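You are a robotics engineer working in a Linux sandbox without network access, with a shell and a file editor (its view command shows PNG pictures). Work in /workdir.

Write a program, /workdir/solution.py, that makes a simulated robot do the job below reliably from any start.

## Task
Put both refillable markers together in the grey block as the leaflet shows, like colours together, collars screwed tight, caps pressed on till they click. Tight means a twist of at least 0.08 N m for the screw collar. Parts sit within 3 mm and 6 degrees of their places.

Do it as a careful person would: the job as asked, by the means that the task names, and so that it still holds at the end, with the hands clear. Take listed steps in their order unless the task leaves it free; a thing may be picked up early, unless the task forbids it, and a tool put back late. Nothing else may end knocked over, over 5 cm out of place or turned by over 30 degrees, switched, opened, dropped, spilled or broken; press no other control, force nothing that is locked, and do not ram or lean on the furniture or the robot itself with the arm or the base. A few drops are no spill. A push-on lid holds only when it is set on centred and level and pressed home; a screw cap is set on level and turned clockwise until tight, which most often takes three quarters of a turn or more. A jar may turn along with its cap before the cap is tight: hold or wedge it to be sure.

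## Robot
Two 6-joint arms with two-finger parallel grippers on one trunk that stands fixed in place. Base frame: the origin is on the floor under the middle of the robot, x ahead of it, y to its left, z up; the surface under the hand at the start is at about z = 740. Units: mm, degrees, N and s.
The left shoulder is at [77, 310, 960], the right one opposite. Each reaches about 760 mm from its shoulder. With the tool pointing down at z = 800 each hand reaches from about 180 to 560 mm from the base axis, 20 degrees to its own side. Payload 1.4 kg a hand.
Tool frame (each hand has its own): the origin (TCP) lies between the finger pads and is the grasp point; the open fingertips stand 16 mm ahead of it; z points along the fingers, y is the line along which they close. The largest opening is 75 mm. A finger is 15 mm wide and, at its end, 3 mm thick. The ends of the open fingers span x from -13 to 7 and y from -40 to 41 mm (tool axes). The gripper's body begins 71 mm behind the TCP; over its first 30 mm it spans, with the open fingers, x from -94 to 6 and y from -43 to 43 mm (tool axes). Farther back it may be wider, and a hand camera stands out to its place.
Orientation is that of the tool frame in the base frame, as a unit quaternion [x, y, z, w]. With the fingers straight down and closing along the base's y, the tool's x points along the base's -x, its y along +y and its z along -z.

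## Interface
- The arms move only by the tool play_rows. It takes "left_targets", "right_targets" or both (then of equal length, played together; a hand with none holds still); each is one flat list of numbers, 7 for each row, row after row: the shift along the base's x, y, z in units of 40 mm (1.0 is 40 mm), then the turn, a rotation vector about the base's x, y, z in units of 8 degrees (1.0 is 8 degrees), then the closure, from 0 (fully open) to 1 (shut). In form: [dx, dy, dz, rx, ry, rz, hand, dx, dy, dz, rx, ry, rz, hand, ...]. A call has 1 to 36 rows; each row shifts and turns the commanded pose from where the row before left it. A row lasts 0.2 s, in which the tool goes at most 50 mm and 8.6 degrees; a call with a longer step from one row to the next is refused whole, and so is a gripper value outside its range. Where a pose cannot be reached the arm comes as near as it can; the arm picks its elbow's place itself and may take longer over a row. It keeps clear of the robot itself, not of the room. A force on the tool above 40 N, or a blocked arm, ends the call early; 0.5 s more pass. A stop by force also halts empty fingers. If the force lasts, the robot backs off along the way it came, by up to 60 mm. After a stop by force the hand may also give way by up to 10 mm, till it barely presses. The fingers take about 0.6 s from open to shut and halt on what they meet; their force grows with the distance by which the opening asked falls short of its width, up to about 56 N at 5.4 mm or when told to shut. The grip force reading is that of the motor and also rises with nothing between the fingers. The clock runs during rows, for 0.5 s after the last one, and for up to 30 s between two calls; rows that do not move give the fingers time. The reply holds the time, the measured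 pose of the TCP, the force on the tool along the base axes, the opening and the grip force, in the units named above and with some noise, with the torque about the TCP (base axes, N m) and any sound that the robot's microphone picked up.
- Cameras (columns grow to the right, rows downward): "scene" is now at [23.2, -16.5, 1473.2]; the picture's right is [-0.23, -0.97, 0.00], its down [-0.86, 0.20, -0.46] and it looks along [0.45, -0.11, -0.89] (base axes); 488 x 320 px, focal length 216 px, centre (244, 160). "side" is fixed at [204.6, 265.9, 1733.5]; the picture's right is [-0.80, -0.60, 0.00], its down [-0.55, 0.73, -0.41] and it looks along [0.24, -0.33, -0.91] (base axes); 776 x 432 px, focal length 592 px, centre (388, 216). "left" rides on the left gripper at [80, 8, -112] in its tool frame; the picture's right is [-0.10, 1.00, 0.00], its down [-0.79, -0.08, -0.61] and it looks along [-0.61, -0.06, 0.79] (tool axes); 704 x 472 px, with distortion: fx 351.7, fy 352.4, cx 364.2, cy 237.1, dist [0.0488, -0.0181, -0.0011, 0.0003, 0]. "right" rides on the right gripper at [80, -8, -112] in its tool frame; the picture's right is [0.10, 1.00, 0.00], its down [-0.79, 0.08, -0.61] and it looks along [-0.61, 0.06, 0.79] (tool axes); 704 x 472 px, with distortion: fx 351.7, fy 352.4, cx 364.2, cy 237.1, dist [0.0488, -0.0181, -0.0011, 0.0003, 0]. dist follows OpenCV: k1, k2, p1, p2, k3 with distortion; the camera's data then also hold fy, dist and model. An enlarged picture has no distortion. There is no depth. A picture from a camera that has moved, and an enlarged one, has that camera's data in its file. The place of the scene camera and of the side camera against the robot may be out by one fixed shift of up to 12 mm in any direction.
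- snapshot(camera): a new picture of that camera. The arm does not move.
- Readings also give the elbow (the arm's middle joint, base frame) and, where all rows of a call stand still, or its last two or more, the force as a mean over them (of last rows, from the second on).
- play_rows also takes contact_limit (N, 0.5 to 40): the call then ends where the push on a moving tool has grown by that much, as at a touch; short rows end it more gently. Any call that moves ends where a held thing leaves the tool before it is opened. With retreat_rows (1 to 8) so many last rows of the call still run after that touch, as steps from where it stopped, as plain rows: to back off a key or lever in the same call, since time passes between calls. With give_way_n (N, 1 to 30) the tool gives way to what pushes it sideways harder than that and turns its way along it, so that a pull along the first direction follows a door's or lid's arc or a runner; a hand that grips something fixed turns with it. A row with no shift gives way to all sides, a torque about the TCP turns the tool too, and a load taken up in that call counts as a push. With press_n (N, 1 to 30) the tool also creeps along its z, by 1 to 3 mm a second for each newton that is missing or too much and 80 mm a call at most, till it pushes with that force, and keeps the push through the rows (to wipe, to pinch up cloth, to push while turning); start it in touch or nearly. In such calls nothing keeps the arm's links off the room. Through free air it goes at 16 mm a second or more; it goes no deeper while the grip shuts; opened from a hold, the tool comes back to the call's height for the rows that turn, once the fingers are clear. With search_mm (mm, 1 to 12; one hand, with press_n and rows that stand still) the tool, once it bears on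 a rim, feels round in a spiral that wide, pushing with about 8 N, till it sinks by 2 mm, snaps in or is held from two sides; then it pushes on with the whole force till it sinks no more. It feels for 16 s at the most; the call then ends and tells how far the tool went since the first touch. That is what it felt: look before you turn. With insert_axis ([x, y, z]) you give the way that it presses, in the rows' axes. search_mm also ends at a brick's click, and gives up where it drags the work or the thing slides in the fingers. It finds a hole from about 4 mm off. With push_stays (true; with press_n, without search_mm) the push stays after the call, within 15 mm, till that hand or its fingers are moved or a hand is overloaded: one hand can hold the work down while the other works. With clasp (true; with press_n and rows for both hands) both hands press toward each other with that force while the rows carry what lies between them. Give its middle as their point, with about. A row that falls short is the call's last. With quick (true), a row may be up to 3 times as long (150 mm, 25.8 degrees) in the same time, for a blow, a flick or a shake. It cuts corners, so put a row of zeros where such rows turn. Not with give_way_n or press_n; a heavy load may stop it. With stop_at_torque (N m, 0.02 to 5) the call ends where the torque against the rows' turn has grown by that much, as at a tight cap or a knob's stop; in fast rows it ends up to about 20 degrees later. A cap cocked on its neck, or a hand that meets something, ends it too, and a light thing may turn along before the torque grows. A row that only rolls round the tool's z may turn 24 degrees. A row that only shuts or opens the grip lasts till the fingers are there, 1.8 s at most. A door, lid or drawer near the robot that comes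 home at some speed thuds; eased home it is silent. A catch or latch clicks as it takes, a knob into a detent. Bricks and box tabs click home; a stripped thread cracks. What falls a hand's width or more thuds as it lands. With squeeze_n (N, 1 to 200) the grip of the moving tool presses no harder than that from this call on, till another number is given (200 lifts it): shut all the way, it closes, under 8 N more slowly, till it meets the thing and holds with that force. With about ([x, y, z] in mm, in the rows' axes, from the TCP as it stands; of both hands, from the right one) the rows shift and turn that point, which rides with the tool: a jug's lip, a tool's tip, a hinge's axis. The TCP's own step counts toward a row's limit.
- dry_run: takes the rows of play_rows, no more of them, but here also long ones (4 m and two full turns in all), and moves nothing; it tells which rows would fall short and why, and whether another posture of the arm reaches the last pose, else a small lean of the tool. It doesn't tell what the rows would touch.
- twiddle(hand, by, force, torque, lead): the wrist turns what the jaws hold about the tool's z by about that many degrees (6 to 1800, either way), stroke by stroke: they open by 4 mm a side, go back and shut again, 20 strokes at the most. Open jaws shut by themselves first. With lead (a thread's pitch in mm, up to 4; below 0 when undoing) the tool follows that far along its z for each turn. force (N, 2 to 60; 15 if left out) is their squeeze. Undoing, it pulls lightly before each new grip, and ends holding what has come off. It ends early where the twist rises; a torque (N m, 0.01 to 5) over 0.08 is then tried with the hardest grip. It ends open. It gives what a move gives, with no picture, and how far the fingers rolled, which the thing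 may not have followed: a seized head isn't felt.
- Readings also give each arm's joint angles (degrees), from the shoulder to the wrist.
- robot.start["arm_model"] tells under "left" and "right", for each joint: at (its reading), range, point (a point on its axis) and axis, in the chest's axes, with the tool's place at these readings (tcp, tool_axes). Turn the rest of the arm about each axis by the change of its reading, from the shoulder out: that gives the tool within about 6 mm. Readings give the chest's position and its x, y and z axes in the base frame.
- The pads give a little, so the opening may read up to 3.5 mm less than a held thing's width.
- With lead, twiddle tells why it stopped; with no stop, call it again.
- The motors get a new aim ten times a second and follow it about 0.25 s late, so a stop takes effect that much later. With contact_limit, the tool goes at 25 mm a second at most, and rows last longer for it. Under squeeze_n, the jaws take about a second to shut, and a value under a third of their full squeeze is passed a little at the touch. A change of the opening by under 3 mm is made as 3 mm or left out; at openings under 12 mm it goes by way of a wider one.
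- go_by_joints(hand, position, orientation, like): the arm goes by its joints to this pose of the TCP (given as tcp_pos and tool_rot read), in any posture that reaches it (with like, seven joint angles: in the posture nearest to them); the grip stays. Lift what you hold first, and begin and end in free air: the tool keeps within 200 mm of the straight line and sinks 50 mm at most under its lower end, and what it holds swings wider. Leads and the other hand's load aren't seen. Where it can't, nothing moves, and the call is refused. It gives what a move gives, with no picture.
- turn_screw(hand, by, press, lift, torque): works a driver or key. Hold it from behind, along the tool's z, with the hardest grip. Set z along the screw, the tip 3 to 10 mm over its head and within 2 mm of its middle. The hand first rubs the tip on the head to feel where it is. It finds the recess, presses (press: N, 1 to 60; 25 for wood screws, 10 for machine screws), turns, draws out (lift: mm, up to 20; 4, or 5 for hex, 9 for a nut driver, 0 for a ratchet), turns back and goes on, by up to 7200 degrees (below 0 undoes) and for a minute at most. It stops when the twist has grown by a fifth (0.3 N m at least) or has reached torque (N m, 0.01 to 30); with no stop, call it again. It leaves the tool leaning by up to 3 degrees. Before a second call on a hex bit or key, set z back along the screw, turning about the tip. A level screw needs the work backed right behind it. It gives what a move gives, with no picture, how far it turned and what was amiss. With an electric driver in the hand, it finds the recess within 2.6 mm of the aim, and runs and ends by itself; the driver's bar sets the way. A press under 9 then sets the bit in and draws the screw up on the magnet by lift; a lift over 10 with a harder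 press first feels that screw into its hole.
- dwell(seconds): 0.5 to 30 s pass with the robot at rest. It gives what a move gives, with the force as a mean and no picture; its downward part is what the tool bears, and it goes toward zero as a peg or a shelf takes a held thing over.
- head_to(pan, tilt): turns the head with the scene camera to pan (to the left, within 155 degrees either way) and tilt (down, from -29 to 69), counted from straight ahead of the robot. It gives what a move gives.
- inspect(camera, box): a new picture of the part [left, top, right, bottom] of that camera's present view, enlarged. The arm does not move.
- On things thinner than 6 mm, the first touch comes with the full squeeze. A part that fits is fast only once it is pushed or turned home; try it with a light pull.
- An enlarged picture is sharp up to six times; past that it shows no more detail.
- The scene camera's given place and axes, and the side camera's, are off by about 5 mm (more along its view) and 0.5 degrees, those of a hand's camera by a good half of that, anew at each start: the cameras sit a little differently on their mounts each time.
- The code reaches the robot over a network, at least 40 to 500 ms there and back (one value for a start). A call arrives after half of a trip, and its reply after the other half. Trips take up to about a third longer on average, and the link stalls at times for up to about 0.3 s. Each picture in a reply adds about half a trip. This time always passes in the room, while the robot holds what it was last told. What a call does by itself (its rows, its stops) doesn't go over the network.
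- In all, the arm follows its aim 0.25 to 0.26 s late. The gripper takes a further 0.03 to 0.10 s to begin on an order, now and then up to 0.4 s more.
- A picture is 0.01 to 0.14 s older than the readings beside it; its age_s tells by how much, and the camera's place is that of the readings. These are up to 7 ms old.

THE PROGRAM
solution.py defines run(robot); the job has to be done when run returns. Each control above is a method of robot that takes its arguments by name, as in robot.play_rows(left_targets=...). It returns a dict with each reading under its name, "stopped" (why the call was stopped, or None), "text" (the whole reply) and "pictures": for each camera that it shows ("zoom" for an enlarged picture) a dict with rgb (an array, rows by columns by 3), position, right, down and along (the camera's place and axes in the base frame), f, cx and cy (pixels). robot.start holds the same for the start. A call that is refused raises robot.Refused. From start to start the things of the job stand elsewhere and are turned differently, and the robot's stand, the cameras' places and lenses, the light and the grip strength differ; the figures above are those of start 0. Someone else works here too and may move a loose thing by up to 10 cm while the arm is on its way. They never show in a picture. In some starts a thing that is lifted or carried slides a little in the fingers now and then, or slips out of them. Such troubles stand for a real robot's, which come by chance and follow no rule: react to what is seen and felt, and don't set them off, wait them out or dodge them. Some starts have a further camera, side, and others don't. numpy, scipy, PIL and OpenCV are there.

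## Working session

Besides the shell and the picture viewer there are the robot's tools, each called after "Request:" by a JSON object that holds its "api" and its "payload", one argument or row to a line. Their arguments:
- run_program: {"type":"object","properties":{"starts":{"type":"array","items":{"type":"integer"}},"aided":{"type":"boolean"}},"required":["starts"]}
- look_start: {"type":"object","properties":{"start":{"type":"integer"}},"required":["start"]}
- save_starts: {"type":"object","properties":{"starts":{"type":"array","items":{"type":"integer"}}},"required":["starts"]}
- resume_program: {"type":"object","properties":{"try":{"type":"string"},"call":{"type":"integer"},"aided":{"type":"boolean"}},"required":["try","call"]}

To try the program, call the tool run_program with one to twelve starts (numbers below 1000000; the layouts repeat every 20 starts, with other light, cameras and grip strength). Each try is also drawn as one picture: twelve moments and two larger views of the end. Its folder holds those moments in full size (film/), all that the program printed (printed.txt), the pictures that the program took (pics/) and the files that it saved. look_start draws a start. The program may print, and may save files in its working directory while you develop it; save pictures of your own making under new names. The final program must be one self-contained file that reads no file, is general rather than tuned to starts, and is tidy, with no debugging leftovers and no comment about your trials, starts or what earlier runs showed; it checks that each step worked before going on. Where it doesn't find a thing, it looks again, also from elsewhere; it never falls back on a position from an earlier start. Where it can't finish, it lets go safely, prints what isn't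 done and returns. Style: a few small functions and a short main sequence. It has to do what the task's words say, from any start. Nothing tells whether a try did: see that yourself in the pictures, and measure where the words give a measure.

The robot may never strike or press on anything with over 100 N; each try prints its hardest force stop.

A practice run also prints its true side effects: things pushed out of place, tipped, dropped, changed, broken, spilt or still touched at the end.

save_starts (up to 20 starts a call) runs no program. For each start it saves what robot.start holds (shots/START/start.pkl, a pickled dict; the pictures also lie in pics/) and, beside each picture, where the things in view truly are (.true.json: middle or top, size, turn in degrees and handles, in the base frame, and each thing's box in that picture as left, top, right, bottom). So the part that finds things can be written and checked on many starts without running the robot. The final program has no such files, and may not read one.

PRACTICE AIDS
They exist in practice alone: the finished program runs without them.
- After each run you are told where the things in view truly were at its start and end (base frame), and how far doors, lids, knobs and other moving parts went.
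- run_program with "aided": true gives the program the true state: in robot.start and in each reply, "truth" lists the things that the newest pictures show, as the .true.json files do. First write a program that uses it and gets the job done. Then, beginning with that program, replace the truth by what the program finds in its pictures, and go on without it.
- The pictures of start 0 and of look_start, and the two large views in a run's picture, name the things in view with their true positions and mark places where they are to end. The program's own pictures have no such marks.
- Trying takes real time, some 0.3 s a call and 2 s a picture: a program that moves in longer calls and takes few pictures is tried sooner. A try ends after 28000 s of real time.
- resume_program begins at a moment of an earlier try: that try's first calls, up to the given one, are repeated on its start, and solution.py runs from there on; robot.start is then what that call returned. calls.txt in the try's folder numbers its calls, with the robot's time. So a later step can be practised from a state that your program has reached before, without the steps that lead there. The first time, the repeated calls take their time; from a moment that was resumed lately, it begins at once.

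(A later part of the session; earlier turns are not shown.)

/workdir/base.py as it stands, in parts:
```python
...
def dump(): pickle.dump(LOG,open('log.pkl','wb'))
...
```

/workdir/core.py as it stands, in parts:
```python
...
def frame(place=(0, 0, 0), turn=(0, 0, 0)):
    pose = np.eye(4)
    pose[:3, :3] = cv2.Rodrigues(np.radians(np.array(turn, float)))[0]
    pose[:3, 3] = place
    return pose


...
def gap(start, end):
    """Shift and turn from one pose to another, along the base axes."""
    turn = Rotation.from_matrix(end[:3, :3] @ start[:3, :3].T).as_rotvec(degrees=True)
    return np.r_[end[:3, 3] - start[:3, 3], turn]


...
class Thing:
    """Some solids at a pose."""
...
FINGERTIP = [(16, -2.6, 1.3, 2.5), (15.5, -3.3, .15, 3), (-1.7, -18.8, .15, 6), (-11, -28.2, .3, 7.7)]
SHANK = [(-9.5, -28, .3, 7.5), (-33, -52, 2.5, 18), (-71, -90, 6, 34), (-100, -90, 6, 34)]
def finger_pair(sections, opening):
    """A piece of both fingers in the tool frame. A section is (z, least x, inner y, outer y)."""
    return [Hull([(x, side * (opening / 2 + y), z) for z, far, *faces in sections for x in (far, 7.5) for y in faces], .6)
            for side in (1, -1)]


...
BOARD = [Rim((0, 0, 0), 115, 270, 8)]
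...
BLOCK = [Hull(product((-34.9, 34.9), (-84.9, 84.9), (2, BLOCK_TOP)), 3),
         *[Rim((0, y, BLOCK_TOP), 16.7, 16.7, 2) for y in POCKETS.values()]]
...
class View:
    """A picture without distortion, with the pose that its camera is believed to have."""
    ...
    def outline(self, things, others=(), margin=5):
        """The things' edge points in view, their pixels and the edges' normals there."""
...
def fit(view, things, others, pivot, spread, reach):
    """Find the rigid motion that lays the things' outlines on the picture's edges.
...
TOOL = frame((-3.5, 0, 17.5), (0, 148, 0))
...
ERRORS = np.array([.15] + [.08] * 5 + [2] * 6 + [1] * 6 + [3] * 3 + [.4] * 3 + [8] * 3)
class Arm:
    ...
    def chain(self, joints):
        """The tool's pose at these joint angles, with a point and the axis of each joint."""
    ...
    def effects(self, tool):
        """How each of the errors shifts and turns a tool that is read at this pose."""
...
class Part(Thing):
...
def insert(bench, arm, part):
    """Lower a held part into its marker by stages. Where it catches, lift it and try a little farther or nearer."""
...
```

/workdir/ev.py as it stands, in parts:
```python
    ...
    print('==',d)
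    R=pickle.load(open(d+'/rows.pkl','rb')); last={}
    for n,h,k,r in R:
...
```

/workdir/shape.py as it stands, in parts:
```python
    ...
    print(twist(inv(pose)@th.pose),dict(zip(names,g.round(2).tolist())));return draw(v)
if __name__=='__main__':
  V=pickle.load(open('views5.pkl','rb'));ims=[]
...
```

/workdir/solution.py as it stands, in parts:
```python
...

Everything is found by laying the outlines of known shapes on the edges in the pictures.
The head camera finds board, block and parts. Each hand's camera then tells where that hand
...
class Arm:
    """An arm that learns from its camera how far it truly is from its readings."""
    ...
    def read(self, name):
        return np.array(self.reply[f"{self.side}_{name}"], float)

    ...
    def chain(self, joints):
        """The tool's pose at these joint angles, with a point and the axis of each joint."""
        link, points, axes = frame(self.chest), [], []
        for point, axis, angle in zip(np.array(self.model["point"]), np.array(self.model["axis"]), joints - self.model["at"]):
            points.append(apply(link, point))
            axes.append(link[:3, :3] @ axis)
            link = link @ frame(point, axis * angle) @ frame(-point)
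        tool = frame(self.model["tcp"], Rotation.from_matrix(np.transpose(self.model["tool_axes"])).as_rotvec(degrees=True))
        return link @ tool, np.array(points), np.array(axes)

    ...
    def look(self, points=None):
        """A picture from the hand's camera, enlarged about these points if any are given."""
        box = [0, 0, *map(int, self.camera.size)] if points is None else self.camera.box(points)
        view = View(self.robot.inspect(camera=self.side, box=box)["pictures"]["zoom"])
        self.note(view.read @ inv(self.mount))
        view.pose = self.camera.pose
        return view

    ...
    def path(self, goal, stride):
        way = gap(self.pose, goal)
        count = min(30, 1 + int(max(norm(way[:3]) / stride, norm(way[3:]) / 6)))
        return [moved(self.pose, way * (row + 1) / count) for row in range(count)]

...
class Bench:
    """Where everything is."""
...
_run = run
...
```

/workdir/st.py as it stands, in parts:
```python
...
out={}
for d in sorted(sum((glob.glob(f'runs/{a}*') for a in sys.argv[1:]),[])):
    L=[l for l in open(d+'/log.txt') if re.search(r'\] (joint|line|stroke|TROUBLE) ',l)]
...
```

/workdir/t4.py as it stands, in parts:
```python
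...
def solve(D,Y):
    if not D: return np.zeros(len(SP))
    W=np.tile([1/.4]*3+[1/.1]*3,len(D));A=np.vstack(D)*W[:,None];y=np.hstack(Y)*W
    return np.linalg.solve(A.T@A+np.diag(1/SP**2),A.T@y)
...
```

View /workdir/pics/m.png

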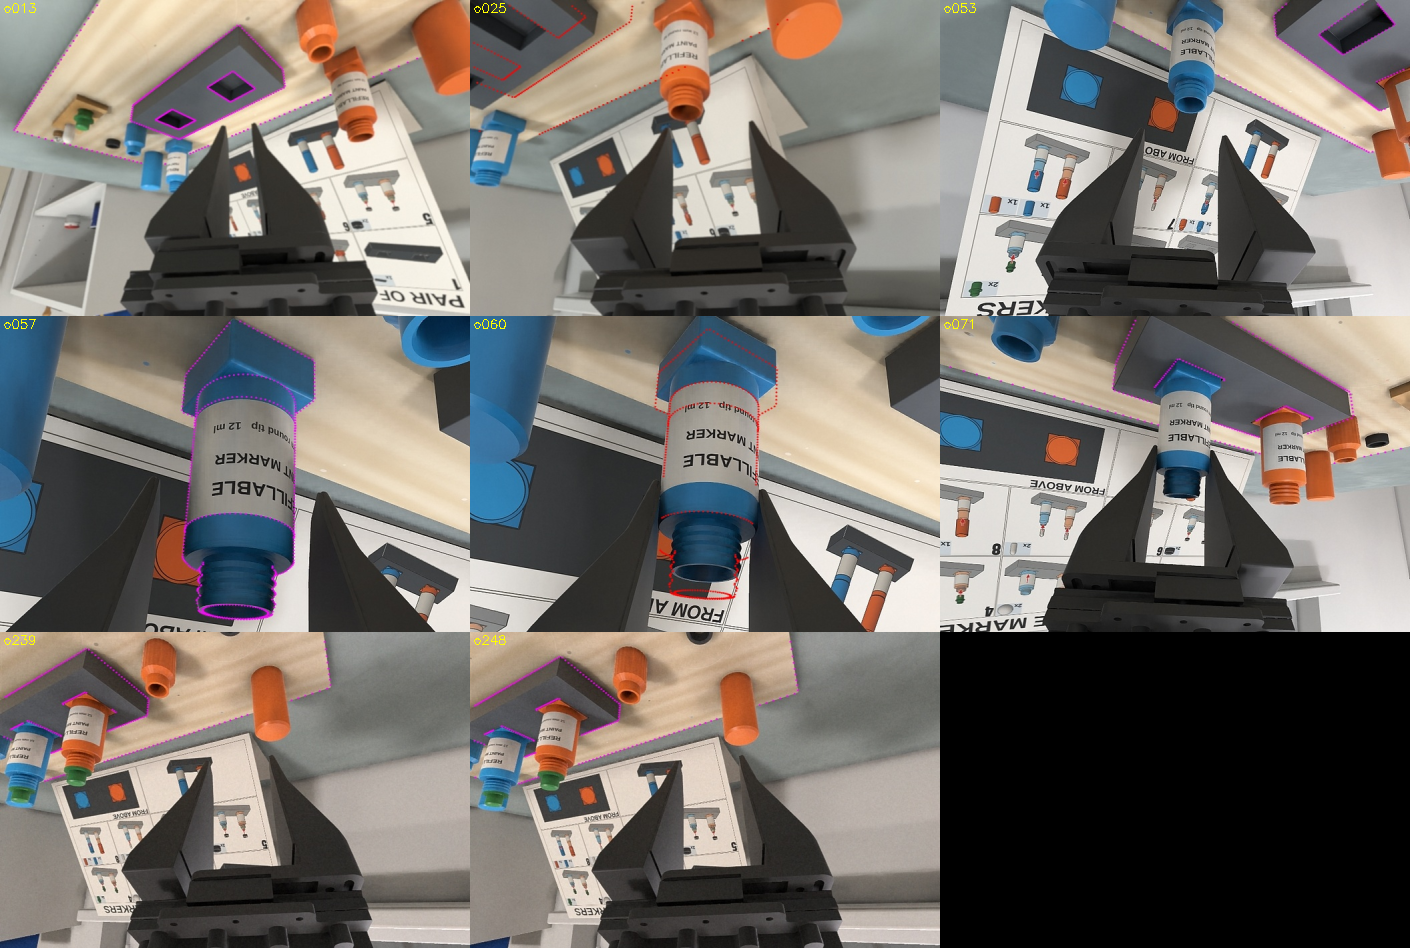

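```bash
cd /workdir && cat > replay.py <<'E'
"""replay.py RUN... : re-runs a try's own solution.py on its recorded replies and stores a snapshot of the state at each picture"""
import sys,glob,pickle,json,os,re,numpy as np,types
from PIL import Image
def load(f):
    d=json.load(open(f[:-4]+'.json')); d['rgb']=np.array(Image.open(f).convert('RGB')); return d
def replay(d):
    src=open(d+'/solution.py').read(); m=types.ModuleType('m'); exec(src,m.__dict__); m.DRAW=False; m.save=lambda b:None
    n=int(d.split('start')[-1]); R=pickle.load(open(d+'/rows.pkl','rb'))
    plays={r[0]:r[3] for r in R if r[1]!='truth'}; truths={r[0]:r[3] for r in R if r[1]=='truth'}
    pics=[f for f in sorted(glob.glob(d+'/pics/*.png'),key=lambda f:int(os.path.basename(f).split('_')[0])) if '/000_' not in f]
    snaps=[]; B=[]
    init=m.Bench.__init__
    def i2(s,r): B.append(s); init(s,r)
    m.Bench.__init__=i2
    class Fake:
        start=pickle.load(open(f'shots/{n}/start.pkl','rb')); Refused=RuntimeError; k=0
        def play_rows(s,**k): s.k+=1; return plays[s.k]
        def head_to(s,**k): s.k+=1; return {}
        def snapshot(s,camera): s.k+=1; return {'pictures':{camera:load(pics.pop(0))}}
        def inspect(s,camera,box): s.k+=1; s.f=pics.pop(0); return {'pictures':{'zoom':load(s.f)}}
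    F=Fake(); look=m.Arm.look
    def l2(a,points=None):
        v=look(a,points); b=B[0]; fr=sys._getframe(1); p=fr.f_locals.get('part')
        snaps.append(dict(n=F.k,file=F.f,side=a.side,by=fr.f_code.co_name,by2=fr.f_back.f_code.co_name,part=p and p.name,cam=v.pose,hand=a.pose,tool=a.tool,mount=a.mount,jaws=a.jaws,errors=a.errors.copy(),joints=a.read('joint angles'),opening=float(a.read('opening')),load=a.load and a.load.name,
            board=b.board.pose,parts={p.name:(p.pose,p.placed) for p in b.parts},truth=truths.get(F.k)))
        return v
    m.Arm.look=l2
    try: m._run(F)
    except Exception as e: print(d,'ended',F.k,repr(e))
    pickle.dump(snaps,open(d+'/snaps.pkl','wb'))
if __name__=='__main__':
    import io,contextlib
    for d in sorted(sum((glob.glob(f'runs/{a}*') for a in sys.argv[1:]),[])):
        o=io.StringIO()
        with contextlib.redirect_stdout(o): replay(d)
        print(d,[l for l in o.getvalue().split('\n') if 'ended' in l])
E
export OMP_NUM_THREADS=1 OPENBLAS_NUM_THREADS=1; time (python3 replay.py 021_start109 021_start113 021_start106 021_start107 021_start104 & python3 replay.py 021_start110 021_start111 021_start108 021_start112 021_start105; wait)
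```

```text
runs/021_start104 []
runs/021_start106 []
runs/021_start107 []
runs/021_start109 []
runs/021_start113 []
runs/021_start105 []
runs/021_start108 []
runs/021_start110 []
runs/021_start111 []
runs/021_start112 []
real	6m2.454s
user	10m24.624s
sys	0m11.100s
```

```bash
cd /workdir && cat > sn.py <<'E'
from core import *
import pickle,glob,json,sys
from replay import load
np.set_printoptions(suppress=True, precision=2, linewidth=220)
def snaps(run): return pickle.load(open(glob.glob(f'runs/{run}*')[0]+'/snaps.pkl','rb'))
def world(s):
    v=View(load(s['file']),s['cam']); P={}
    for k,(pose,pl) in s['parts'].items():
        p=Part(*k.split()); p.pose,p.placed=pose,pl; P[k]=p
    f=[Thing("fingers", finger_pair(piece, s['opening']), s['hand'] @ TOOL) for piece in (FINGERTIP, SHANK)]
    return v,P,f,Thing('board',BOARD,s['board']),Thing('block',BLOCK,s['board'])
def draw(v,things,others,name,text=''):
    im=v.rgb[...,::-1].copy()
    for p in v.outline(things,others)[1]: cv2.circle(im,tuple(int(c) for c in p*16),14,(255,0,255),-1,16,4)
    cv2.putText(im,text,(5,460),0,.8,(0,255,0),2); cv2.imwrite(name,im)
E
cat > t15.py <<'E'
from sn import *
for run in sys.argv[2:]:
  print(run)
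  for s in snaps(run):
    if s['by']=='sight' and s['side']==sys.argv[1] and s['by2']!='see_joint':
        v,P,f,board,block=world(s); scene=[board,block,*P.values()]
        for turn in ((4 if s['by2']=='calibrate' else 1.5),.8,.4):
            M,q=fit(v,scene[:2],scene+f,v.pose,[4*turn]*3+[turn]*3,22*turn)
            for t in scene: t.pose=M@t.pose
        true=s['board']@inv(board.pose)@v.pose@inv(s['mount'])
        print(s['n'],s['by2'][:4],round(q,2),gap(s['tool'],true).round(1),gap(v.pose@inv(s['mount']),true).round(1),s['joints'][[0,1,3,4,5,6]].round().astype(int))
E
python3 t15.py left 021_start109 021_start113 | sed 's/  */ /g'
```

```text
021_start109
11 cali 0.99 [-2.6 3.8 19.2 -1.8 -4.4 2.8] [-2.6 3.8 19.2 -1.8 -4.4 2.8] [ 27 41 62 62 88 -10]
13 cali 0.98 [-5.6 3.5 23.2 -1.8 -3.9 2.5] [-6.1 0.3 2.1 0.1 0.2 -0.3] [ 23 35 88 31 82 -12]
25 pick 1.0 [ 5.8 15.4 21.7 -1.1 -4. 3.6] [ 7.8 11. -6.5 0.1 0.4 1.1] [ 15 59 47 47 83 -11]
34 pick 1.0 [ 6.3 15.5 21.6 -1.2 -4. 3.6] [ 8.2 11. -6.7 0.1 0.3 1.1] [ 14 60 46 48 83 -11]
43 pick 0.99 [ 5.7 15.8 21.9 -1.1 -4. 3.6] [ 7.7 11.3 -6.4 0.1 0.4 1.1] [ 14 59 46 48 83 -11]
021_start113
11 cali 0.99 [-5.5 29.2 2.4 2.6 8.4 1.2] [-5.5 29.2 2.4 2.6 8.4 1.2] [ 26 43 60 62 87 -10]
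13 cali 0.98 [ 9.4 32.6 -15.5 2.6 8.3 0.9] [14.7 2.2 -5.1 -0.6 0.2 0.2] [26 28 97 14 86 -8]
25 pick 1.0 [ -5.6 26. -14.6 1.3 8.8 0.6] [-9.8 -6.5 2.9 -0.2 0.1 -0.5] [18 44 70 25 86 -8]
41 pick 1.0 [ -7.4 24.8 -14.5 1.2 8.9 0.5] [-1.6 -1.2 0.2 0.1 0.1 0.1] [16 46 66 26 86 -8]
54 line 0.95 [ 4.8 34. -15.5 3.1 8.2 0.7] [6.1 7. 1. 0. 0. 0.2] [30 40 82 17 96 8]
117 pick 0.9 [ 7.5 24.8 -14.5 0.1 8.4 1.2] [11.7 1.4 4.2 -0.2 -0.6 0.4] [ 10 11 118 10 87 -8]
132 line 0.86 [ 4.4 33.6 -14.9 3.1 8.4 0.7] [-2.2 0.7 -4.3 0.4 0.7 -0.4] [29 38 80 22 86 -8]
169 pick 0.98 [ 11.4 32.3 -14.7 2.1 8.3 1.1] [ 5.3 3.6 3.1 -0.2 -0.5 0.4] [ 23 16 112 11 87 -7]
182 line 0.95 [ 4.5 34.6 -14.8 3.2 8.3 0.7] [-2.5 -4.2 -3.5 0.2 0.5 -0.5] [30 38 76 26 87 -7]
239 pick 0.82 [ 3.7 24.9 -14.2 0.6 8.4 1.2] [ 2.6 -2.9 2.4 0.1 -0.6 0.5] [12 24 98 17 87 -8]
248 pick 0.79 [ 4.8 25.9 -14. 0.5 8.4 1.2] [ 1.3 0.1 -0.1 0.1 -0.1 0.3] [ 12 23 100 17 87 -8]
257 pick 0.8 [ 4.3 25.6 -13.5 0.5 8.5 1.1] [ 0.5 -1. -0.1 0.1 0. 0.2] [12 23 99 17 87 -8]
```

```bash
cd /workdir && cat > t16.py <<'E'
from sn import *
out={}
for run in sys.argv[2:]:
  for s in snaps(run):
    if s['by']=='sight':
        v,P,f,board,block=world(s); scene=[board,block,*P.values()]
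        for turn in ((4 if s['by2']=='calibrate' else 1.5),.8,.4):
            M,q=fit(v,scene[:2],scene+f,v.pose,[4*turn]*3+[turn]*3,22*turn)
            for t in scene: t.pose=M@t.pose
        true=s['board']@inv(board.pose)@v.pose@inv(s['mount'])
        out.setdefault((run,s['side']),[]).append(dict(n=s['n'],by=s['by2'],q=q,true=true,tool=s['tool'],pred=v.pose@inv(s['mount']),joints=s['joints'],board=s['board']))
pickle.dump(out,open(sys.argv[1],'wb'))
E
export OMP_NUM_THREADS=1 OPENBLAS_NUM_THREADS=1; python3 t16.py s1.pkl 021_start10{4,5,6,7,8} & python3 t16.py s2.pkl 021_start109 021_start11{0,1,2,3}; wait
cat > t17.py <<'E'
from sn import *
from scipy.optimize import least_squares
D={**pickle.load(open('s1.pkl','rb')),**pickle.load(open('s2.pkl','rb'))}
class R: pass
for (run,side),S in D.items():
    r=R(); r.start=pickle.load(open(f'shots/{run[-3:]}/start.pkl','rb')); arm=Arm(r,side)
    S=[s for s in S if s['q']>.75 and s['by']!='see_joint']
    res=np.array([gap(np.eye(4),inv(s['pred']@inv(TOOL))@s['true']@inv(TOOL)) for s in S])
    print(run[-3:],side[0],len(S),'qmin %.2f'%min(s['q'] for s in S),'2nd',res[1,:3].round(1),'3rd',res[2,:3].round(1),'rest rms',np.sqrt((res[3:]**2).mean(0)).round(1),'err',gap(S[1]['tool'],S[1]['true']).round(0),'board',gap(frame((540,0,750)),S[0]['board'])[[0,1,2,5]].round(1))
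E
python3 t17.py | sed 's/  */ /g'
```

```text
104 l 16 qmin 0.76 2nd [-2.4 -1.5 0.1] 3rd [-1.1 1.1 -0.7] rest rms [0.4 0.6 1. 0.2 0.2 0.1] err [-3. 3. 14. -1. 1. 1.] board [ 2.9 -2.5 14.7 0.5]
104 r 16 qmin 0.84 2nd [-2.9 0.6 0.4] 3rd [ 0.1 0.2 -1.3] rest rms [0.6 0.6 1.1 0.1 0.1 0.1] err [-0. -2. 17. 0. -1. -3.] board [ 2.9 -2.5 14.7 0.5]
105 l 16 qmin 0.75 2nd [-1.3 -1.8 0.2] 3rd [0.9 1.3 1. ] rest rms [0.9 0.7 1.3 0.3 0.3 0.1] err [ 3. 4. 10. 1. -0. -1.] board [ 3.6 1.3 12.4 -0.4]
105 r 16 qmin 0.87 2nd [ 1.7 2. -0.4] 3rd [ 1. -1. 1.3] rest rms [0.4 0.7 1.2 0.1 0.1 0.1] err [ 0. -1. 1. -1. 3. -1.] board [ 3.6 1.3 12.4 -0.4]
106 l 13 qmin 0.83 2nd [-1.3 -1.4 0.6] 3rd [-1. 1.5 -0.5] rest rms [0.3 0.7 0.7 0.2 0.1 0.1] err [-2. 2. 12. 3. -1. -1.] board [-0.8 1.8 12.7 0.4]
106 r 13 qmin 0.89 2nd [0.4 1.6 0.6] 3rd [ 0.8 -2.1 1.4] rest rms [0.5 0.8 0.8 0.1 0.1 0.2] err [ 2. 1. 7. -2. 1. 3.] board [-0.8 1.8 12.7 0.4]
107 l 13 qmin 0.75 2nd [ 1.1 -1.2 0.2] 3rd [-0. 1.2 0.7] rest rms [0.5 0.9 0.5 0.1 0.1 0.1] err [-7. 8. -1. 3. 2. -2.] board [-8.1 6.8 6.4 0. ]
107 r 5 qmin 0.75 2nd [-1.4 0.8 0.8] 3rd [-1.8 -1.2 -2. ] rest rms [0.6 1. 1.3 0.1 0.1 0.2] err [-11. 7. 8. 1. -2. 0.] board [-8.1 6.8 6.4 0. ]
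108 l 12 qmin 0.82 2nd [-0.3 -2.4 -1.1] 3rd [-0.9 1.9 0.2] rest rms [0.6 0.7 0.6 0.1 0.1 0.1] err [-5. 8. 1. 2. 1. -2.] board [-4.8 -1.3 6.1 -0.3]
108 r 18 qmin 0.85 2nd [-0.4 0.7 1.2] 3rd [-1. -1.4 0.9] rest rms [0.3 0.5 0.9 0.1 0.1 0.1] err [-4. -1. 4. -2. -1. 1.] board [-4.8 -1.3 6.1 -0.3]
109 l 5 qmin 0.98 2nd [-5.3 -3.3 2.1] 3rd [ 2.3 13.3 -6.5] rest rms [ 2.4 13.6 6.5 0.1 0.4 1.1] err [-6. 4. 23. -2. -4. 2.] board [-1.9 10.6 12.2 0.3]
109 r 17 qmin 0.91 2nd [-3.3 1.3 0.9] 3rd [-1.4 -1. -0.5] rest rms [0.4 0.4 1.1 0.1 0.2 0.1] err [-1. 11. 18. 2. -1. -2.] board [-1.9 10.6 12.2 0.3]
110 l 13 qmin 0.83 2nd [-1.7 0.4 1.8] 3rd [-1.9 0.4 -2.8] rest rms [0.5 1. 1. 0.2 0.1 0.1] err [-18. -3. 11. -1. -2. 2.] board [-15.6 -2.1 8.8 -0.5]
110 r 12 qmin 0.87 2nd [-4.6 -1.2 0.9] 3rd [ 0. -1.4 -10. ] rest rms [1.3 1.4 1. 0.2 0.2 0.1] err [-26. 2. 18. 1. -4. -2.] board [-15.6 -2.1 8.8 -0.5]
111 l 11 qmin 0.81 2nd [ 0.1 -2.1 -1.3] 3rd [0. 1.1 2.6] rest rms [1.1 0.5 1.1 0.1 0.2 0.1] err [ 4. 13. -0. 2. 4. 1.] board [3.8 4.5 8.3 0.4]
111 r 17 qmin 0.88 2nd [-0.9 1.4 1.6] 3rd [ 1.3 -2.6 3.3] rest rms [0.6 0.6 1.5 0.2 0.3 0.2] err [10. 4. 5. -1. -0. 3.] board [3.8 4.5 8.3 0.4]
112 l 16 qmin 0.80 2nd [-0.1 -1.5 -0.5] 3rd [1. 1.1 0.8] rest rms [0.3 0.5 0.8 0.2 0.1 0.1] err [ 7. -1. 6. 1. -0. 2.] board [8.8 1.3 9.4 0.1]
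112 r 16 qmin 0.83 2nd [0.3 1.7 1.5] 3rd [ 2.3 -1.8 3. ] rest rms [0.4 0.8 1.1 0.1 0.2 0.1] err [13. 8. 6. -0. -1. -1.] board [8.8 1.3 9.4 0.1]
113 l 12 qmin 0.79 2nd [11.1 9.8 -5. ] 3rd [ -6.1 -10.1 2.9] rest rms [4.3 4.3 2.7 0.1 0.4 0.4] err [ 9. 33. -15. 3. 8. 1.] board [11.2 13.2 6.5 0.5]
113 r 18 qmin 0.81 2nd [-3.8 1.4 -0.6] 3rd [ 0. -0.4 0.8] rest rms [0.4 0.5 0.9 0.1 0.2 0.1] err [ 7. 11. 12. 1. 0. -2.] board [11.2 13.2 6.5 0.5]
```

```bash
cd /workdir && cat > t18.py <<'E'
from sn import *
from scipy.optimize import least_squares
D={**pickle.load(open('s1.pkl','rb')),**pickle.load(open('s2.pkl','rb'))}
class R: pass
for (run,side),S in D.items():
    r=R(); r.start=pickle.load(open(f'shots/{run[-3:]}/start.pkl','rb')); arm=Arm(r,side)
    S=[s for s in S if s['q']>.75 and s['by']!='see_joint']
    def res(x):
        out=[]
        for s in S:
            j=s['joints']; a,pts,ax=arm.chain(j); sl=np.radians(np.cross(ax,a[:3,3]-pts))[:,2]/7
            b=arm.chain(j+np.insert(x[:6],2,0)+np.insert(x[6:12],2,0)*sl)[0]
            p=frame(x[18:21])@b@inv(a)@s['tool']@frame(x[12:15],x[15:18])
            out.append(gap(np.eye(4),inv(p@inv(TOOL))@s['true']@inv(TOOL)))
        return np.array(out)
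    x=least_squares(lambda x:np.r_[(res(x)/[.7,1,.7,.15,.15,.15]).ravel(),x/ERRORS[6:]],np.zeros(21)).x
    print(run[-3:],side[0],np.sqrt((res(x)**2).mean(0)).round(1),'off',x[:6].round(1),'sag',x[7:10].round(1),'mnt',x[12:18].round(1))
    if run[-3:]+side[0] in('113l','109l'): print(res(x).round(1)[:9])
E
python3 t18.py | sed 's/  */ /g'
```

```text
104 l [0.2 0.4 0.5 0.1 0.1 0.1] off [-0.9 -0.9 0. 1. -0.9 0.9] sag [-0.6 0.1 -0.6] mnt [-1.9 -0.5 -2.5 -0.1 0.1 -0. ]
104 r [0.2 0.4 0.5 0.1 0.1 0.1] off [ 0.7 -0.4 -0.1 -1.3 1.5 2.8] sag [-0.4 0.4 -0.4] mnt [-0.4 0.7 -2.6 0.2 -0.1 0.1]
105 l [0.2 0.6 0.6 0.2 0.2 0.1] off [ 0.5 -1.1 0.5 0.4 0.2 -1.1] sag [-0.6 0.3 -0.6] mnt [-2.3 -0.8 -1. -0.2 0.1 0.1]
105 r [0.2 0.6 0.6 0.1 0.1 0.1] off [-0.5 -0.1 -0.3 3.3 0. 0.7] sag [-0.4 0.6 -0.6] mnt [-1.5 2.3 0.3 0.1 0.1 -0. ]
106 l [0.2 0.5 0.4 0.1 0.1 0.1] off [ 0.1 -1.1 0.2 0.4 2. -2.2] sag [-0.5 0.1 -0.5] mnt [-1.1 0.4 -0.9 -0.2 0.3 0.1]
106 r [0.3 0.7 0.4 0.1 0.1 0.1] off [-0. -0.2 0. 1.4 -0.7 -3. ] sag [-0.3 0.4 -0.5] mnt [-2.1 2. 0.5 0. 0.2 -0.2]
107 l [0.3 0.7 0.3 0.1 0.1 0.1] off [ 0.3 -0.2 -0.2 2.8 0.9 -1.9] sag [-0.3 0.2 -0.7] mnt [-1.5 -1.4 -0.1 -0.1 0.2 0.1]
107 r [0.2 0.4 0.4 0.1 0.1 0.1] off [-0. -0.2 -0.3 -1.1 -0. -0.1] sag [ 0. 0. -0.3] mnt [ 0.2 -0.1 -1. 0.1 -0.2 -0. ]
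108 l [0.3 0.7 0.4 0.1 0.1 0.1] off [-0.1 -1.2 0.4 1.8 -0.3 -2.4] sag [-0.6 -0.3 -0.3] mnt [ 0.8 0.9 -1.3 -0. 0. 0.1]
108 r [0.2 0.4 0.5 0.1 0.1 0.1] off [ 0.1 -0.6 -0.1 0.3 1.5 -1.6] sag [-0.5 0.2 -0.4] mnt [-1.7 -0.8 0.9 -0.1 0.3 -0.1]
109 l [1.2 4.1 0.6 0.2 0.1 0.5] off [-2.6 -5.5 4.3 -5.5 -0.3 0.7] sag [-2. -0.2 1.3] mnt [-5.2 -8.4 7.4 -0.5 -0. 0.1]
[[-1.6 -4. 0.7 0.4 -0.1 -0.4]
 [-1. -6.2 0.6 -0.1 0.3 -0.8]
 [ 1.1 3. -0.5 -0.1 -0. 0.4]
 [ 1.2 3.2 -0.7 -0.1 -0.1 0.4]
 [ 0.8 3.2 -0.4 -0.1 -0. 0.4]]
109 r [0.2 0.4 0.5 0.1 0.1 0.1] off [ 0.1 -0.4 -0.1 -2.2 -0.2 2.8] sag [-0.4 0.3 -0.3] mnt [-2.5 -1.1 -2. -0. -0.1 0.1]
110 l [0.2 0.4 0.5 0.2 0.1 0.1] off [ 0.4 -0.9 0.1 -1.8 0.2 2.2] sag [-0.6 0.5 -0.4] mnt [-0.6 -1.5 -0.8 -0.2 -0.1 -0.1]
110 r [0.8 0.6 0.8 0.1 0.1 0.1] off [ 0.5 -2.7 1.7 -4.5 1. 2. ] sag [-1.3 0.1 0.2] mnt [ 0.7 2.9 -3.1 0.1 -0.1 0. ]
111 l [0.3 0.6 0.7 0.1 0.1 0.1] off [-0.7 -1.1 0.1 4.3 -0. 0.3] sag [-0.8 0.1 -0.6] mnt [-2.5 -1.2 -1.8 -0.1 0.2 0. ]
111 r [0.3 0.6 0.9 0.1 0.2 0.1] off [-0.4 -0.7 0.7 -0.1 -1.5 -2.9] sag [-0.6 0.6 -0. ] mnt [-5.5 -0.4 1.4 0.1 0.3 -0.1]
112 l [0.2 0.4 0.4 0.1 0.1 0.1] off [ 0.5 -0.6 -0.3 0.3 2.2 1.4] sag [-0.5 -0.1 -0.4] mnt [-1.4 -0.7 1.4 -0.1 0.1 -0. ]
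112 r [0.2 0.5 0.6 0.1 0.1 0.1] off [ 0.4 -0.5 0.1 -0.9 1.1 1. ] sag [-0.6 0.6 -0.2] mnt [-4.6 -0.2 3.8 0.1 0.3 0. ]
113 l [1.5 3.5 0.8 0.1 0.2 0.3] off [-0.2 0.9 -7.9 14.9 -0.8 1.1] sag [-0.4 -0. -0.7] mnt [-0. 5.9 -6.7 -0.1 0. -0.2]
[[ 1.2 -5.4 1. -0.3 0.2 -0.3]
 [ 0.2 3.8 -0.9 0.1 -0. 0. ]
 [-3. -5.1 1.2 -0.1 0.1 -0.3]
 [-3.4 -6.2 1.5 -0.1 0.2 -0.3]
 [-0.6 2.4 0.4 -0.1 0.2 -0.2]
 [ 0.9 1.4 -1. 0. -0.3 0.4]
 [-0.5 0.8 -0.3 -0.1 0.2 -0.2]
 [ 0.8 5.6 -0.9 0. -0.1 0.2]
 [ 1. 1.6 -0.4 -0.1 0.2 -0.2]]
113 r [0.3 0.4 0.6 0.1 0.1 0.1] off [ 0.3 -1. 0. -0.5 -0.2 2.5] sag [-0.6 -0. -0.8] mnt [-2.5 1.1 -3.2 0.2 0.1 0.1]
```

```bash
cd /workdir && cat > t19.py <<'E'
from sn import *
D={**pickle.load(open('s1.pkl','rb')),**pickle.load(open('s2.pkl','rb'))}
class R: pass
def skew(v): return np.cross(np.eye(3),v).T
for key in [('021_start113','left'),('021_start110','right'),('021_start111','right'),('021_start105','left')]:
    S=D[key]; run,side=key
    r=R(); r.start=pickle.load(open(f'shots/{run[-3:]}/start.pkl','rb')); arm=Arm(r,side); print(key,r.start[side+'_tcp_pos'],r.start[side+'_joint angles'])
    S=[s for s in S if s['q']>.75]
    y=np.concatenate([gap(s['tool'],s['true']) for s in S]); W=np.tile([.7,.7,.7,.15,.15,.15],len(S))
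    def extra(s,kind):
        j=s['joints']; a,pts,ax=arm.chain(j); E=arm.effects(s['tool']); J=E[:,:6]; q=np.delete(j-S[1]['joints'],2)
        if kind=='none': return np.zeros((6,1))
        if kind=='gain': return J*q*.05
        if kind=='couple': return np.kron(q,J)*.05
        if kind=='affine': return np.kron(s['tool'][:3,3]-S[1]['tool'][:3,3],np.eye(6,3))*.05
        if kind=='world': return np.vstack([np.radians(np.cross(np.eye(3),s['tool'][:3,3]-S[1]['tool'][:3,3])).T,np.eye(3)])*5
        if kind=='skew':
            cols=[]
            A=np.delete(ax,2,0);P=np.delete(pts,2,0)
            for i in range(6):
                u=np.array([1.,0,0]) if i==0 else (np.array([0,0,1.]) if i==1 else P[i]-P[i-1]); u=u-A[i]*(u@A[i]); u/=norm(u)
                for w in (u,np.cross(A[i],u)): cols+=[np.r_[np.radians(np.cross(w,a[:3,3]-P[i])),w]*2,np.r_[w,0,0,0]*10]
            return np.array(cols).T
    for kind in ('none','gain','world','skew','affine','couple'):
        A=np.vstack([np.hstack([arm.effects(s['tool'])[:,6:]*ERRORS[6:]*2,extra(s,kind)]) for s in S])/W[:,None]
        x=solve(A.T@A+np.eye(A.shape[1]),A.T@(y/W)); res=(y-(A@x)*W).reshape(-1,6)
        print(' ',kind,np.sqrt((res**2).mean(0)),'prior',round(x@x),(x[:21]*ERRORS[6:]*2).round(1) if kind=='gain' else '',x[21:].round(1) if kind in('gain','world','affine') else '')
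E
python3 t19.py | sed 's/  */ /g'
```

```text
('021_start113', 'left') [270.0, 449.6, 970.6] [-30.2, 5.1, 0.0, 101.5, 73.6, 90.5, -30.7]
 none [2.29 1.99 0.63 0.17 0.12 0.22] prior 63 
 gain [1.71 2.09 0.52 0.11 0.13 0.26] prior 55 [ 0.3 -3.2 -6.7 17.5 -0.6 1.5 0. -2.1 0.1 1. -1. 0. -16.2 13.5 -10.3 -0.6 -1.1 -0.2 22.2 15.8 -45.2] [-0.3 -0.6 -0.5 -0.2 -0.9 -0. ]
 world [2.32 1.95 0.63 0.15 0.11 0.23] prior 62 [ 0.1 0.1 -0.5]
 skew [0.78 0.52 0.27 0.07 0.06 0.08] prior 18 
 affine [1.09 1.78 0.37 0.04 0.09 0.22] prior 36 [-1.1 -1. 0.6 -0.1 -0. -0.1 0.6 -1.9 -0.4]
 couple [0.44 0.52 0.39 0.04 0.04 0.06] prior 20 
('021_start110', 'right') [249.8, -474.4, 1000.2] [-36.5, 4.0, 0.0, 95.9, 79.7, 90.5, -36.2]
 none [0.69 0.59 0.66 0.08 0.1 0.08] prior 9 
 gain [0.66 0.57 0.48 0.08 0.1 0.07] prior 10 [ 0.5 0.2 1.1 -4.9 1.7 2.1 0. 1.5 -1.8 1.2 0. -0.1 3.5 5. -1.2 -0.7 -0.2 0. -29.7 -4. 13.6] [ 0.2 0.5 -0.1 -0.2 0. -0.1]
 world [0.72 0.56 0.49 0.04 0.08 0.09] prior 11 [ 0.2 -0.2 -0.1]
 skew [0.59 0.49 0.37 0.04 0.07 0.06] prior 9 
 affine [0.5 0.49 0.47 0.08 0.1 0.08] prior 13 [ 0. -0.3 -0.1 -0.2 -0.2 0.2 -0.7 -0.6 0.1]
 couple [0.4 0.52 0.19 0.03 0.05 0.05] prior 10 
('021_start111', 'right') [249.5, -474.2, 972.9] [-36.5, 4.0, 0.0, 102.1, 73.7, 90.5, -36.3]
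 none [0.29 0.44 0.8 0.13 0.09 0.12] prior 4 
 gain [0.25 0.47 0.79 0.13 0.09 0.09] prior 3 [-0.4 -0.8 0.6 0.1 -1.7 -2.9 0. -0.4 0.4 -0. 0.4 0.1 -5.6 -0.2 1.5 0.3 0.4 -0.1 6.4 0.8 2.1] [ 0. 0.2 0.1 0. 0.2 -0.3]
 world [0.3 0.52 0.27 0.06 0.06 0.1 ] prior 3 [-0.1 -0.2 0. ]
 skew [0.25 0.43 0.27 0.06 0.05 0.09] prior 3 
 affine [0.26 0.44 0.29 0.13 0.09 0.12] prior 3 [ 0. -0.2 0.4 0. 0. -0.2 -0.3 -0. 0. ]
 couple [0.23 0.41 0.25 0.04 0.04 0.05] prior 3 
('021_start105', 'left') [271.4, 449.2, 972.1] [-30.1, 5.1, 0.0, 101.1, 73.7, 90.3, -30.0]
 none [0.29 0.54 0.48 0.21 0.08 0.12] prior 3 
 gain [0.29 0.53 0.49 0.21 0.07 0.1 ] prior 2 [ 0.5 -1. 0.6 0.4 0. -1.1 0. -0.4 0.6 -0.4 0.4 0.1 -0. -0.4 -1.5 -0.4 0.6 0. 7.2 7.1 6.2] [ 0. 0.1 -0. -0.1 0.4 -0.4]
 world [0.31 0.58 0.31 0.1 0.07 0.1 ] prior 3 [-0. -0.3 -0.2]
 skew [0.29 0.55 0.33 0.09 0.07 0.09] prior 3 
 affine [0.3 0.53 0.31 0.21 0.08 0.12] prior 3 [ 0.1 0.1 0.4 -0.1 -0. 0. -0.1 -0. -0.1]
 couple [0.28 0.52 0.32 0.08 0.04 0.09] prior 2 
```

```bash
cd /workdir && cat > t20.py <<'E'
exec(open('t19.py').read().split("    for kind in ('none'")[0].replace(",('021_start110','right'),('021_start111','right'),('021_start105','left')",""))
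import itertools
base=np.vstack([arm.effects(s['tool'])[:,6:]*ERRORS[6:] for s in S])/W[:,None]
def go(A):
    x=solve(A.T@A+np.eye(A.shape[1]),A.T@(y/W)); res=(y-(A@x)*W).reshape(-1,6); return ((res.ravel()/W)**2).sum()+x@x,np.sqrt((res**2).mean(0)),x
c,r,x=go(base*20); print('wide',c,r,(x*ERRORS[6:]*20).round(1))
for kind in ('skew','couple'):
    X=np.vstack([extra(s,kind) for s in S])/W[:,None]*3; sel=[]
    for _ in range(4):
        c,i=min((go(np.hstack([base*1.5,X[:,sel+[i]]]))[0],i) for i in range(X.shape[1]) if i not in sel); sel.append(i)
        c,r,x=go(np.hstack([base*1.5,X[:,sel]])); print(kind,[divmod(k,4 if kind=='skew' else 6) for k in sel],round(c),r,x[21:]*3,(x[:6]*3).round(1))
E
python3 t20.py | sed 's/  */ /g'
```

```text
('021_start113', 'left') [270.0, 449.6, 970.6] [-30.2, 5.1, 0.0, 101.5, 73.6, 90.5, -30.7]
wide 405.23732194537934 [2.09 1.76 0.81 0.16 0.11 0.24] [ 1. -4.6 -8.2 22.8 -0.3 1.9 0. -2.3 0.3 1.8 -32.2 60.8 -32.6 15.3 -18.9 -0.7 -3.4 -0.5 25.4 19.2 -71.8]
skew [(2, 1)] 427 [1.66 2.28 0.43 0.08 0.13 0.22] [-1.22] [-0.2 -3.1 -4.9 14.1 -0.4 1.3]
skew [(2, 1), (2, 2)] 169 [0.96 0.97 0.46 0.13 0.1 0.2 ] [-2.03 1.03] [-2.1 -1.8 -1.9 11.3 -2.8 1.8]
skew [(2, 1), (2, 2), (3, 0)] 145 [0.96 0.83 0.44 0.15 0.1 0.14] [-1.98 0.97 -0.42] [-2. -1.9 -2. 11.3 -1.8 1. ]
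skew [(2, 1), (2, 2), (3, 0), (2, 0)] 128 [0.92 0.74 0.45 0.06 0.09 0.18] [-2. 0.85 -0.48 0.43] [-1.5 -2. -1.9 10.9 -2.1 0.9]
couple [(2, 0)] 393 [2.15 1.55 0.61 0.16 0.08 0.12] [-0.34] [-0.4 -2.5 -5.7 15.9 -1.3 1.2]
couple [(2, 0), (1, 2)] 194 [1.27 0.81 0.57 0.12 0.15 0.15] [-0.46 1.32] [-1.4 2.5 -5.4 11.9 -0.7 0.6]
couple [(2, 0), (1, 2), (1, 1)] 163 [1.2 0.81 0.51 0.11 0.13 0.16] [-0.48 1.61 -1. ] [-1.9 -0.8 -1.8 10.7 -0.8 0.3]
couple [(2, 0), (1, 2), (1, 1), (0, 0)] 134 [1. 0.58 0.45 0.07 0.09 0.21] [-0.51 1.44 -1.02 -0.34] [-1.9 0. -3.3 11. -1. 0.3]
```

```bash
cd /workdir && cat > t21.py <<'E'
from sn import *
D={**pickle.load(open('s1.pkl','rb')),**pickle.load(open('s2.pkl','rb'))}
class R: pass
pre={}
for (run,side),S in D.items():
    r=R(); r.start=pickle.load(open(f'shots/{run[-3:]}/start.pkl','rb')); arm=Arm(r,side)
    pre[run[-3:]+side[0]]=[(arm.effects(s['tool']),s,gap(s['tool'],s['true'])) for s in S if s['q']>.75]
def run(name,ex):
    out={}
    for k,S in pre.items():
        x=None; res=[]
        for E,s,y in S:
            H=np.hstack([E[:,6:]*ERRORS[6:],ex(E,s,S[1][1])])
            if x is None: x=np.zeros(H.shape[1]); P=np.eye(len(x))
            N=np.diag(np.square([.3]*3+[.08]*3))+(E[:,:6]*ERRORS[:6]**2)@E[:,:6].T
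            if s['by']!='see_joint': res.append(y-H@x)
            K=P@H.T@inv(H@P@H.T+N); x=x+K@(y-H@x); P=P-K@H@P
        out[k]=np.array(res)
    ok=[k for k in out if k not in('113l','109l','110r')]
    print(name,'3rd',np.sqrt(np.mean([out[k][2]**2 for k in ok],0))[:3],'rest',np.sqrt(np.mean(np.vstack([out[k][3:]**2 for k in ok]),0)),'113l',norm(out['113l'][2:,:3],axis=1).round(1),'110r',norm(out['110r'][2:7,:3],axis=1).round(1))
run('none',lambda E,s,s0:np.zeros((6,1)))
for g in(.01,.02,.04): run(f'couple{g}',lambda E,s,s0:np.kron(np.delete(s['joints']-s0['joints'],2),E[:,:6])*g)
for g,h in((1,.2),(3,.4)): run(f'aff{g}',lambda E,s,s0:np.kron((s['tool'][:3,3]-s0['tool'][:3,3])/100,np.diag([g]*3+[h]*3)))
for g in(.1,.3): run(f'posJ{g}',lambda E,s,s0:np.kron((s['tool'][:3,3]-s0['tool'][:3,3])/100,E[:,:6])*g)
E
python3 t21.py | sed 's/  */ /g'
```

```text
none 3rd [1.11 0.76 1.63] rest [0.44 0.59 0.84 0.16 0.1 0.11] 113l [ 8.8 5.3 6.2 12.9 1.7 6.9 2.4 4. 3.5 3. ] 110r [10.1 2.7 2.4 1.6 1.8]
couple0.01 3rd [1.18 1.36 1.56] rest [0.47 0.62 0.66 0.13 0.08 0.12] 113l [9.4 3. 2.9 4.3 0.9 3.1 0.9 3. 2.1 1.5] 110r [10.9 2.9 2.2 1.7 1.5]
couple0.02 3rd [1.23 1.51 1.54] rest [0.51 0.69 0.67 0.13 0.09 0.12] 113l [9.4 1.1 2.1 3.4 0.9 3.1 0.6 3.1 2.2 1.5] 110r [11.1 3.4 2.2 1.9 1.5]
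couple0.04 3rd [1.27 1.56 1.52] rest [0.59 0.74 0.72 0.13 0.1 0.13] 113l [9. 0.5 1.4 2.1 1.1 3.2 0.2 3.3 2.2 1.6] 110r [11.2 3.7 2. 2. 1.4]
aff1 3rd [1.14 0.86 1.72] rest [0.4 0.54 0.56 0.12 0.08 0.1 ] 113l [ 9.8 3.8 3.8 12.1 1.1 4.9 0.9 2.5 2.6 1.7] 110r [10.9 2.3 3.1 1.5 1.4]
aff3 3rd [1.17 1.24 2.05] rest [0.53 0.62 0.6 0.11 0.07 0.11] 113l [14.4 2.1 5.8 13.8 2.1 4.3 2.9 3.4 3.2 2.1] 110r [12.2 2.4 4. 1.6 1.4]
posJ0.1 3rd [1.12 0.85 1.67] rest [0.36 0.56 0.58 0.11 0.07 0.09] 113l [ 9.1 4.2 5.1 11.9 1.4 5.7 1.8 2.4 2.5 1.7] 110r [10.3 2.4 2.5 1.6 1.8]
posJ0.3 3rd [1.29 1.36 1.89] rest [0.4 0.61 0.55 0.11 0.07 0.11] 113l [11.6 2.2 3. 11.4 1.7 5.1 1.8 3.3 3.1 2.1] 110r [11.2 2.8 3.6 1.8 1.9]
```

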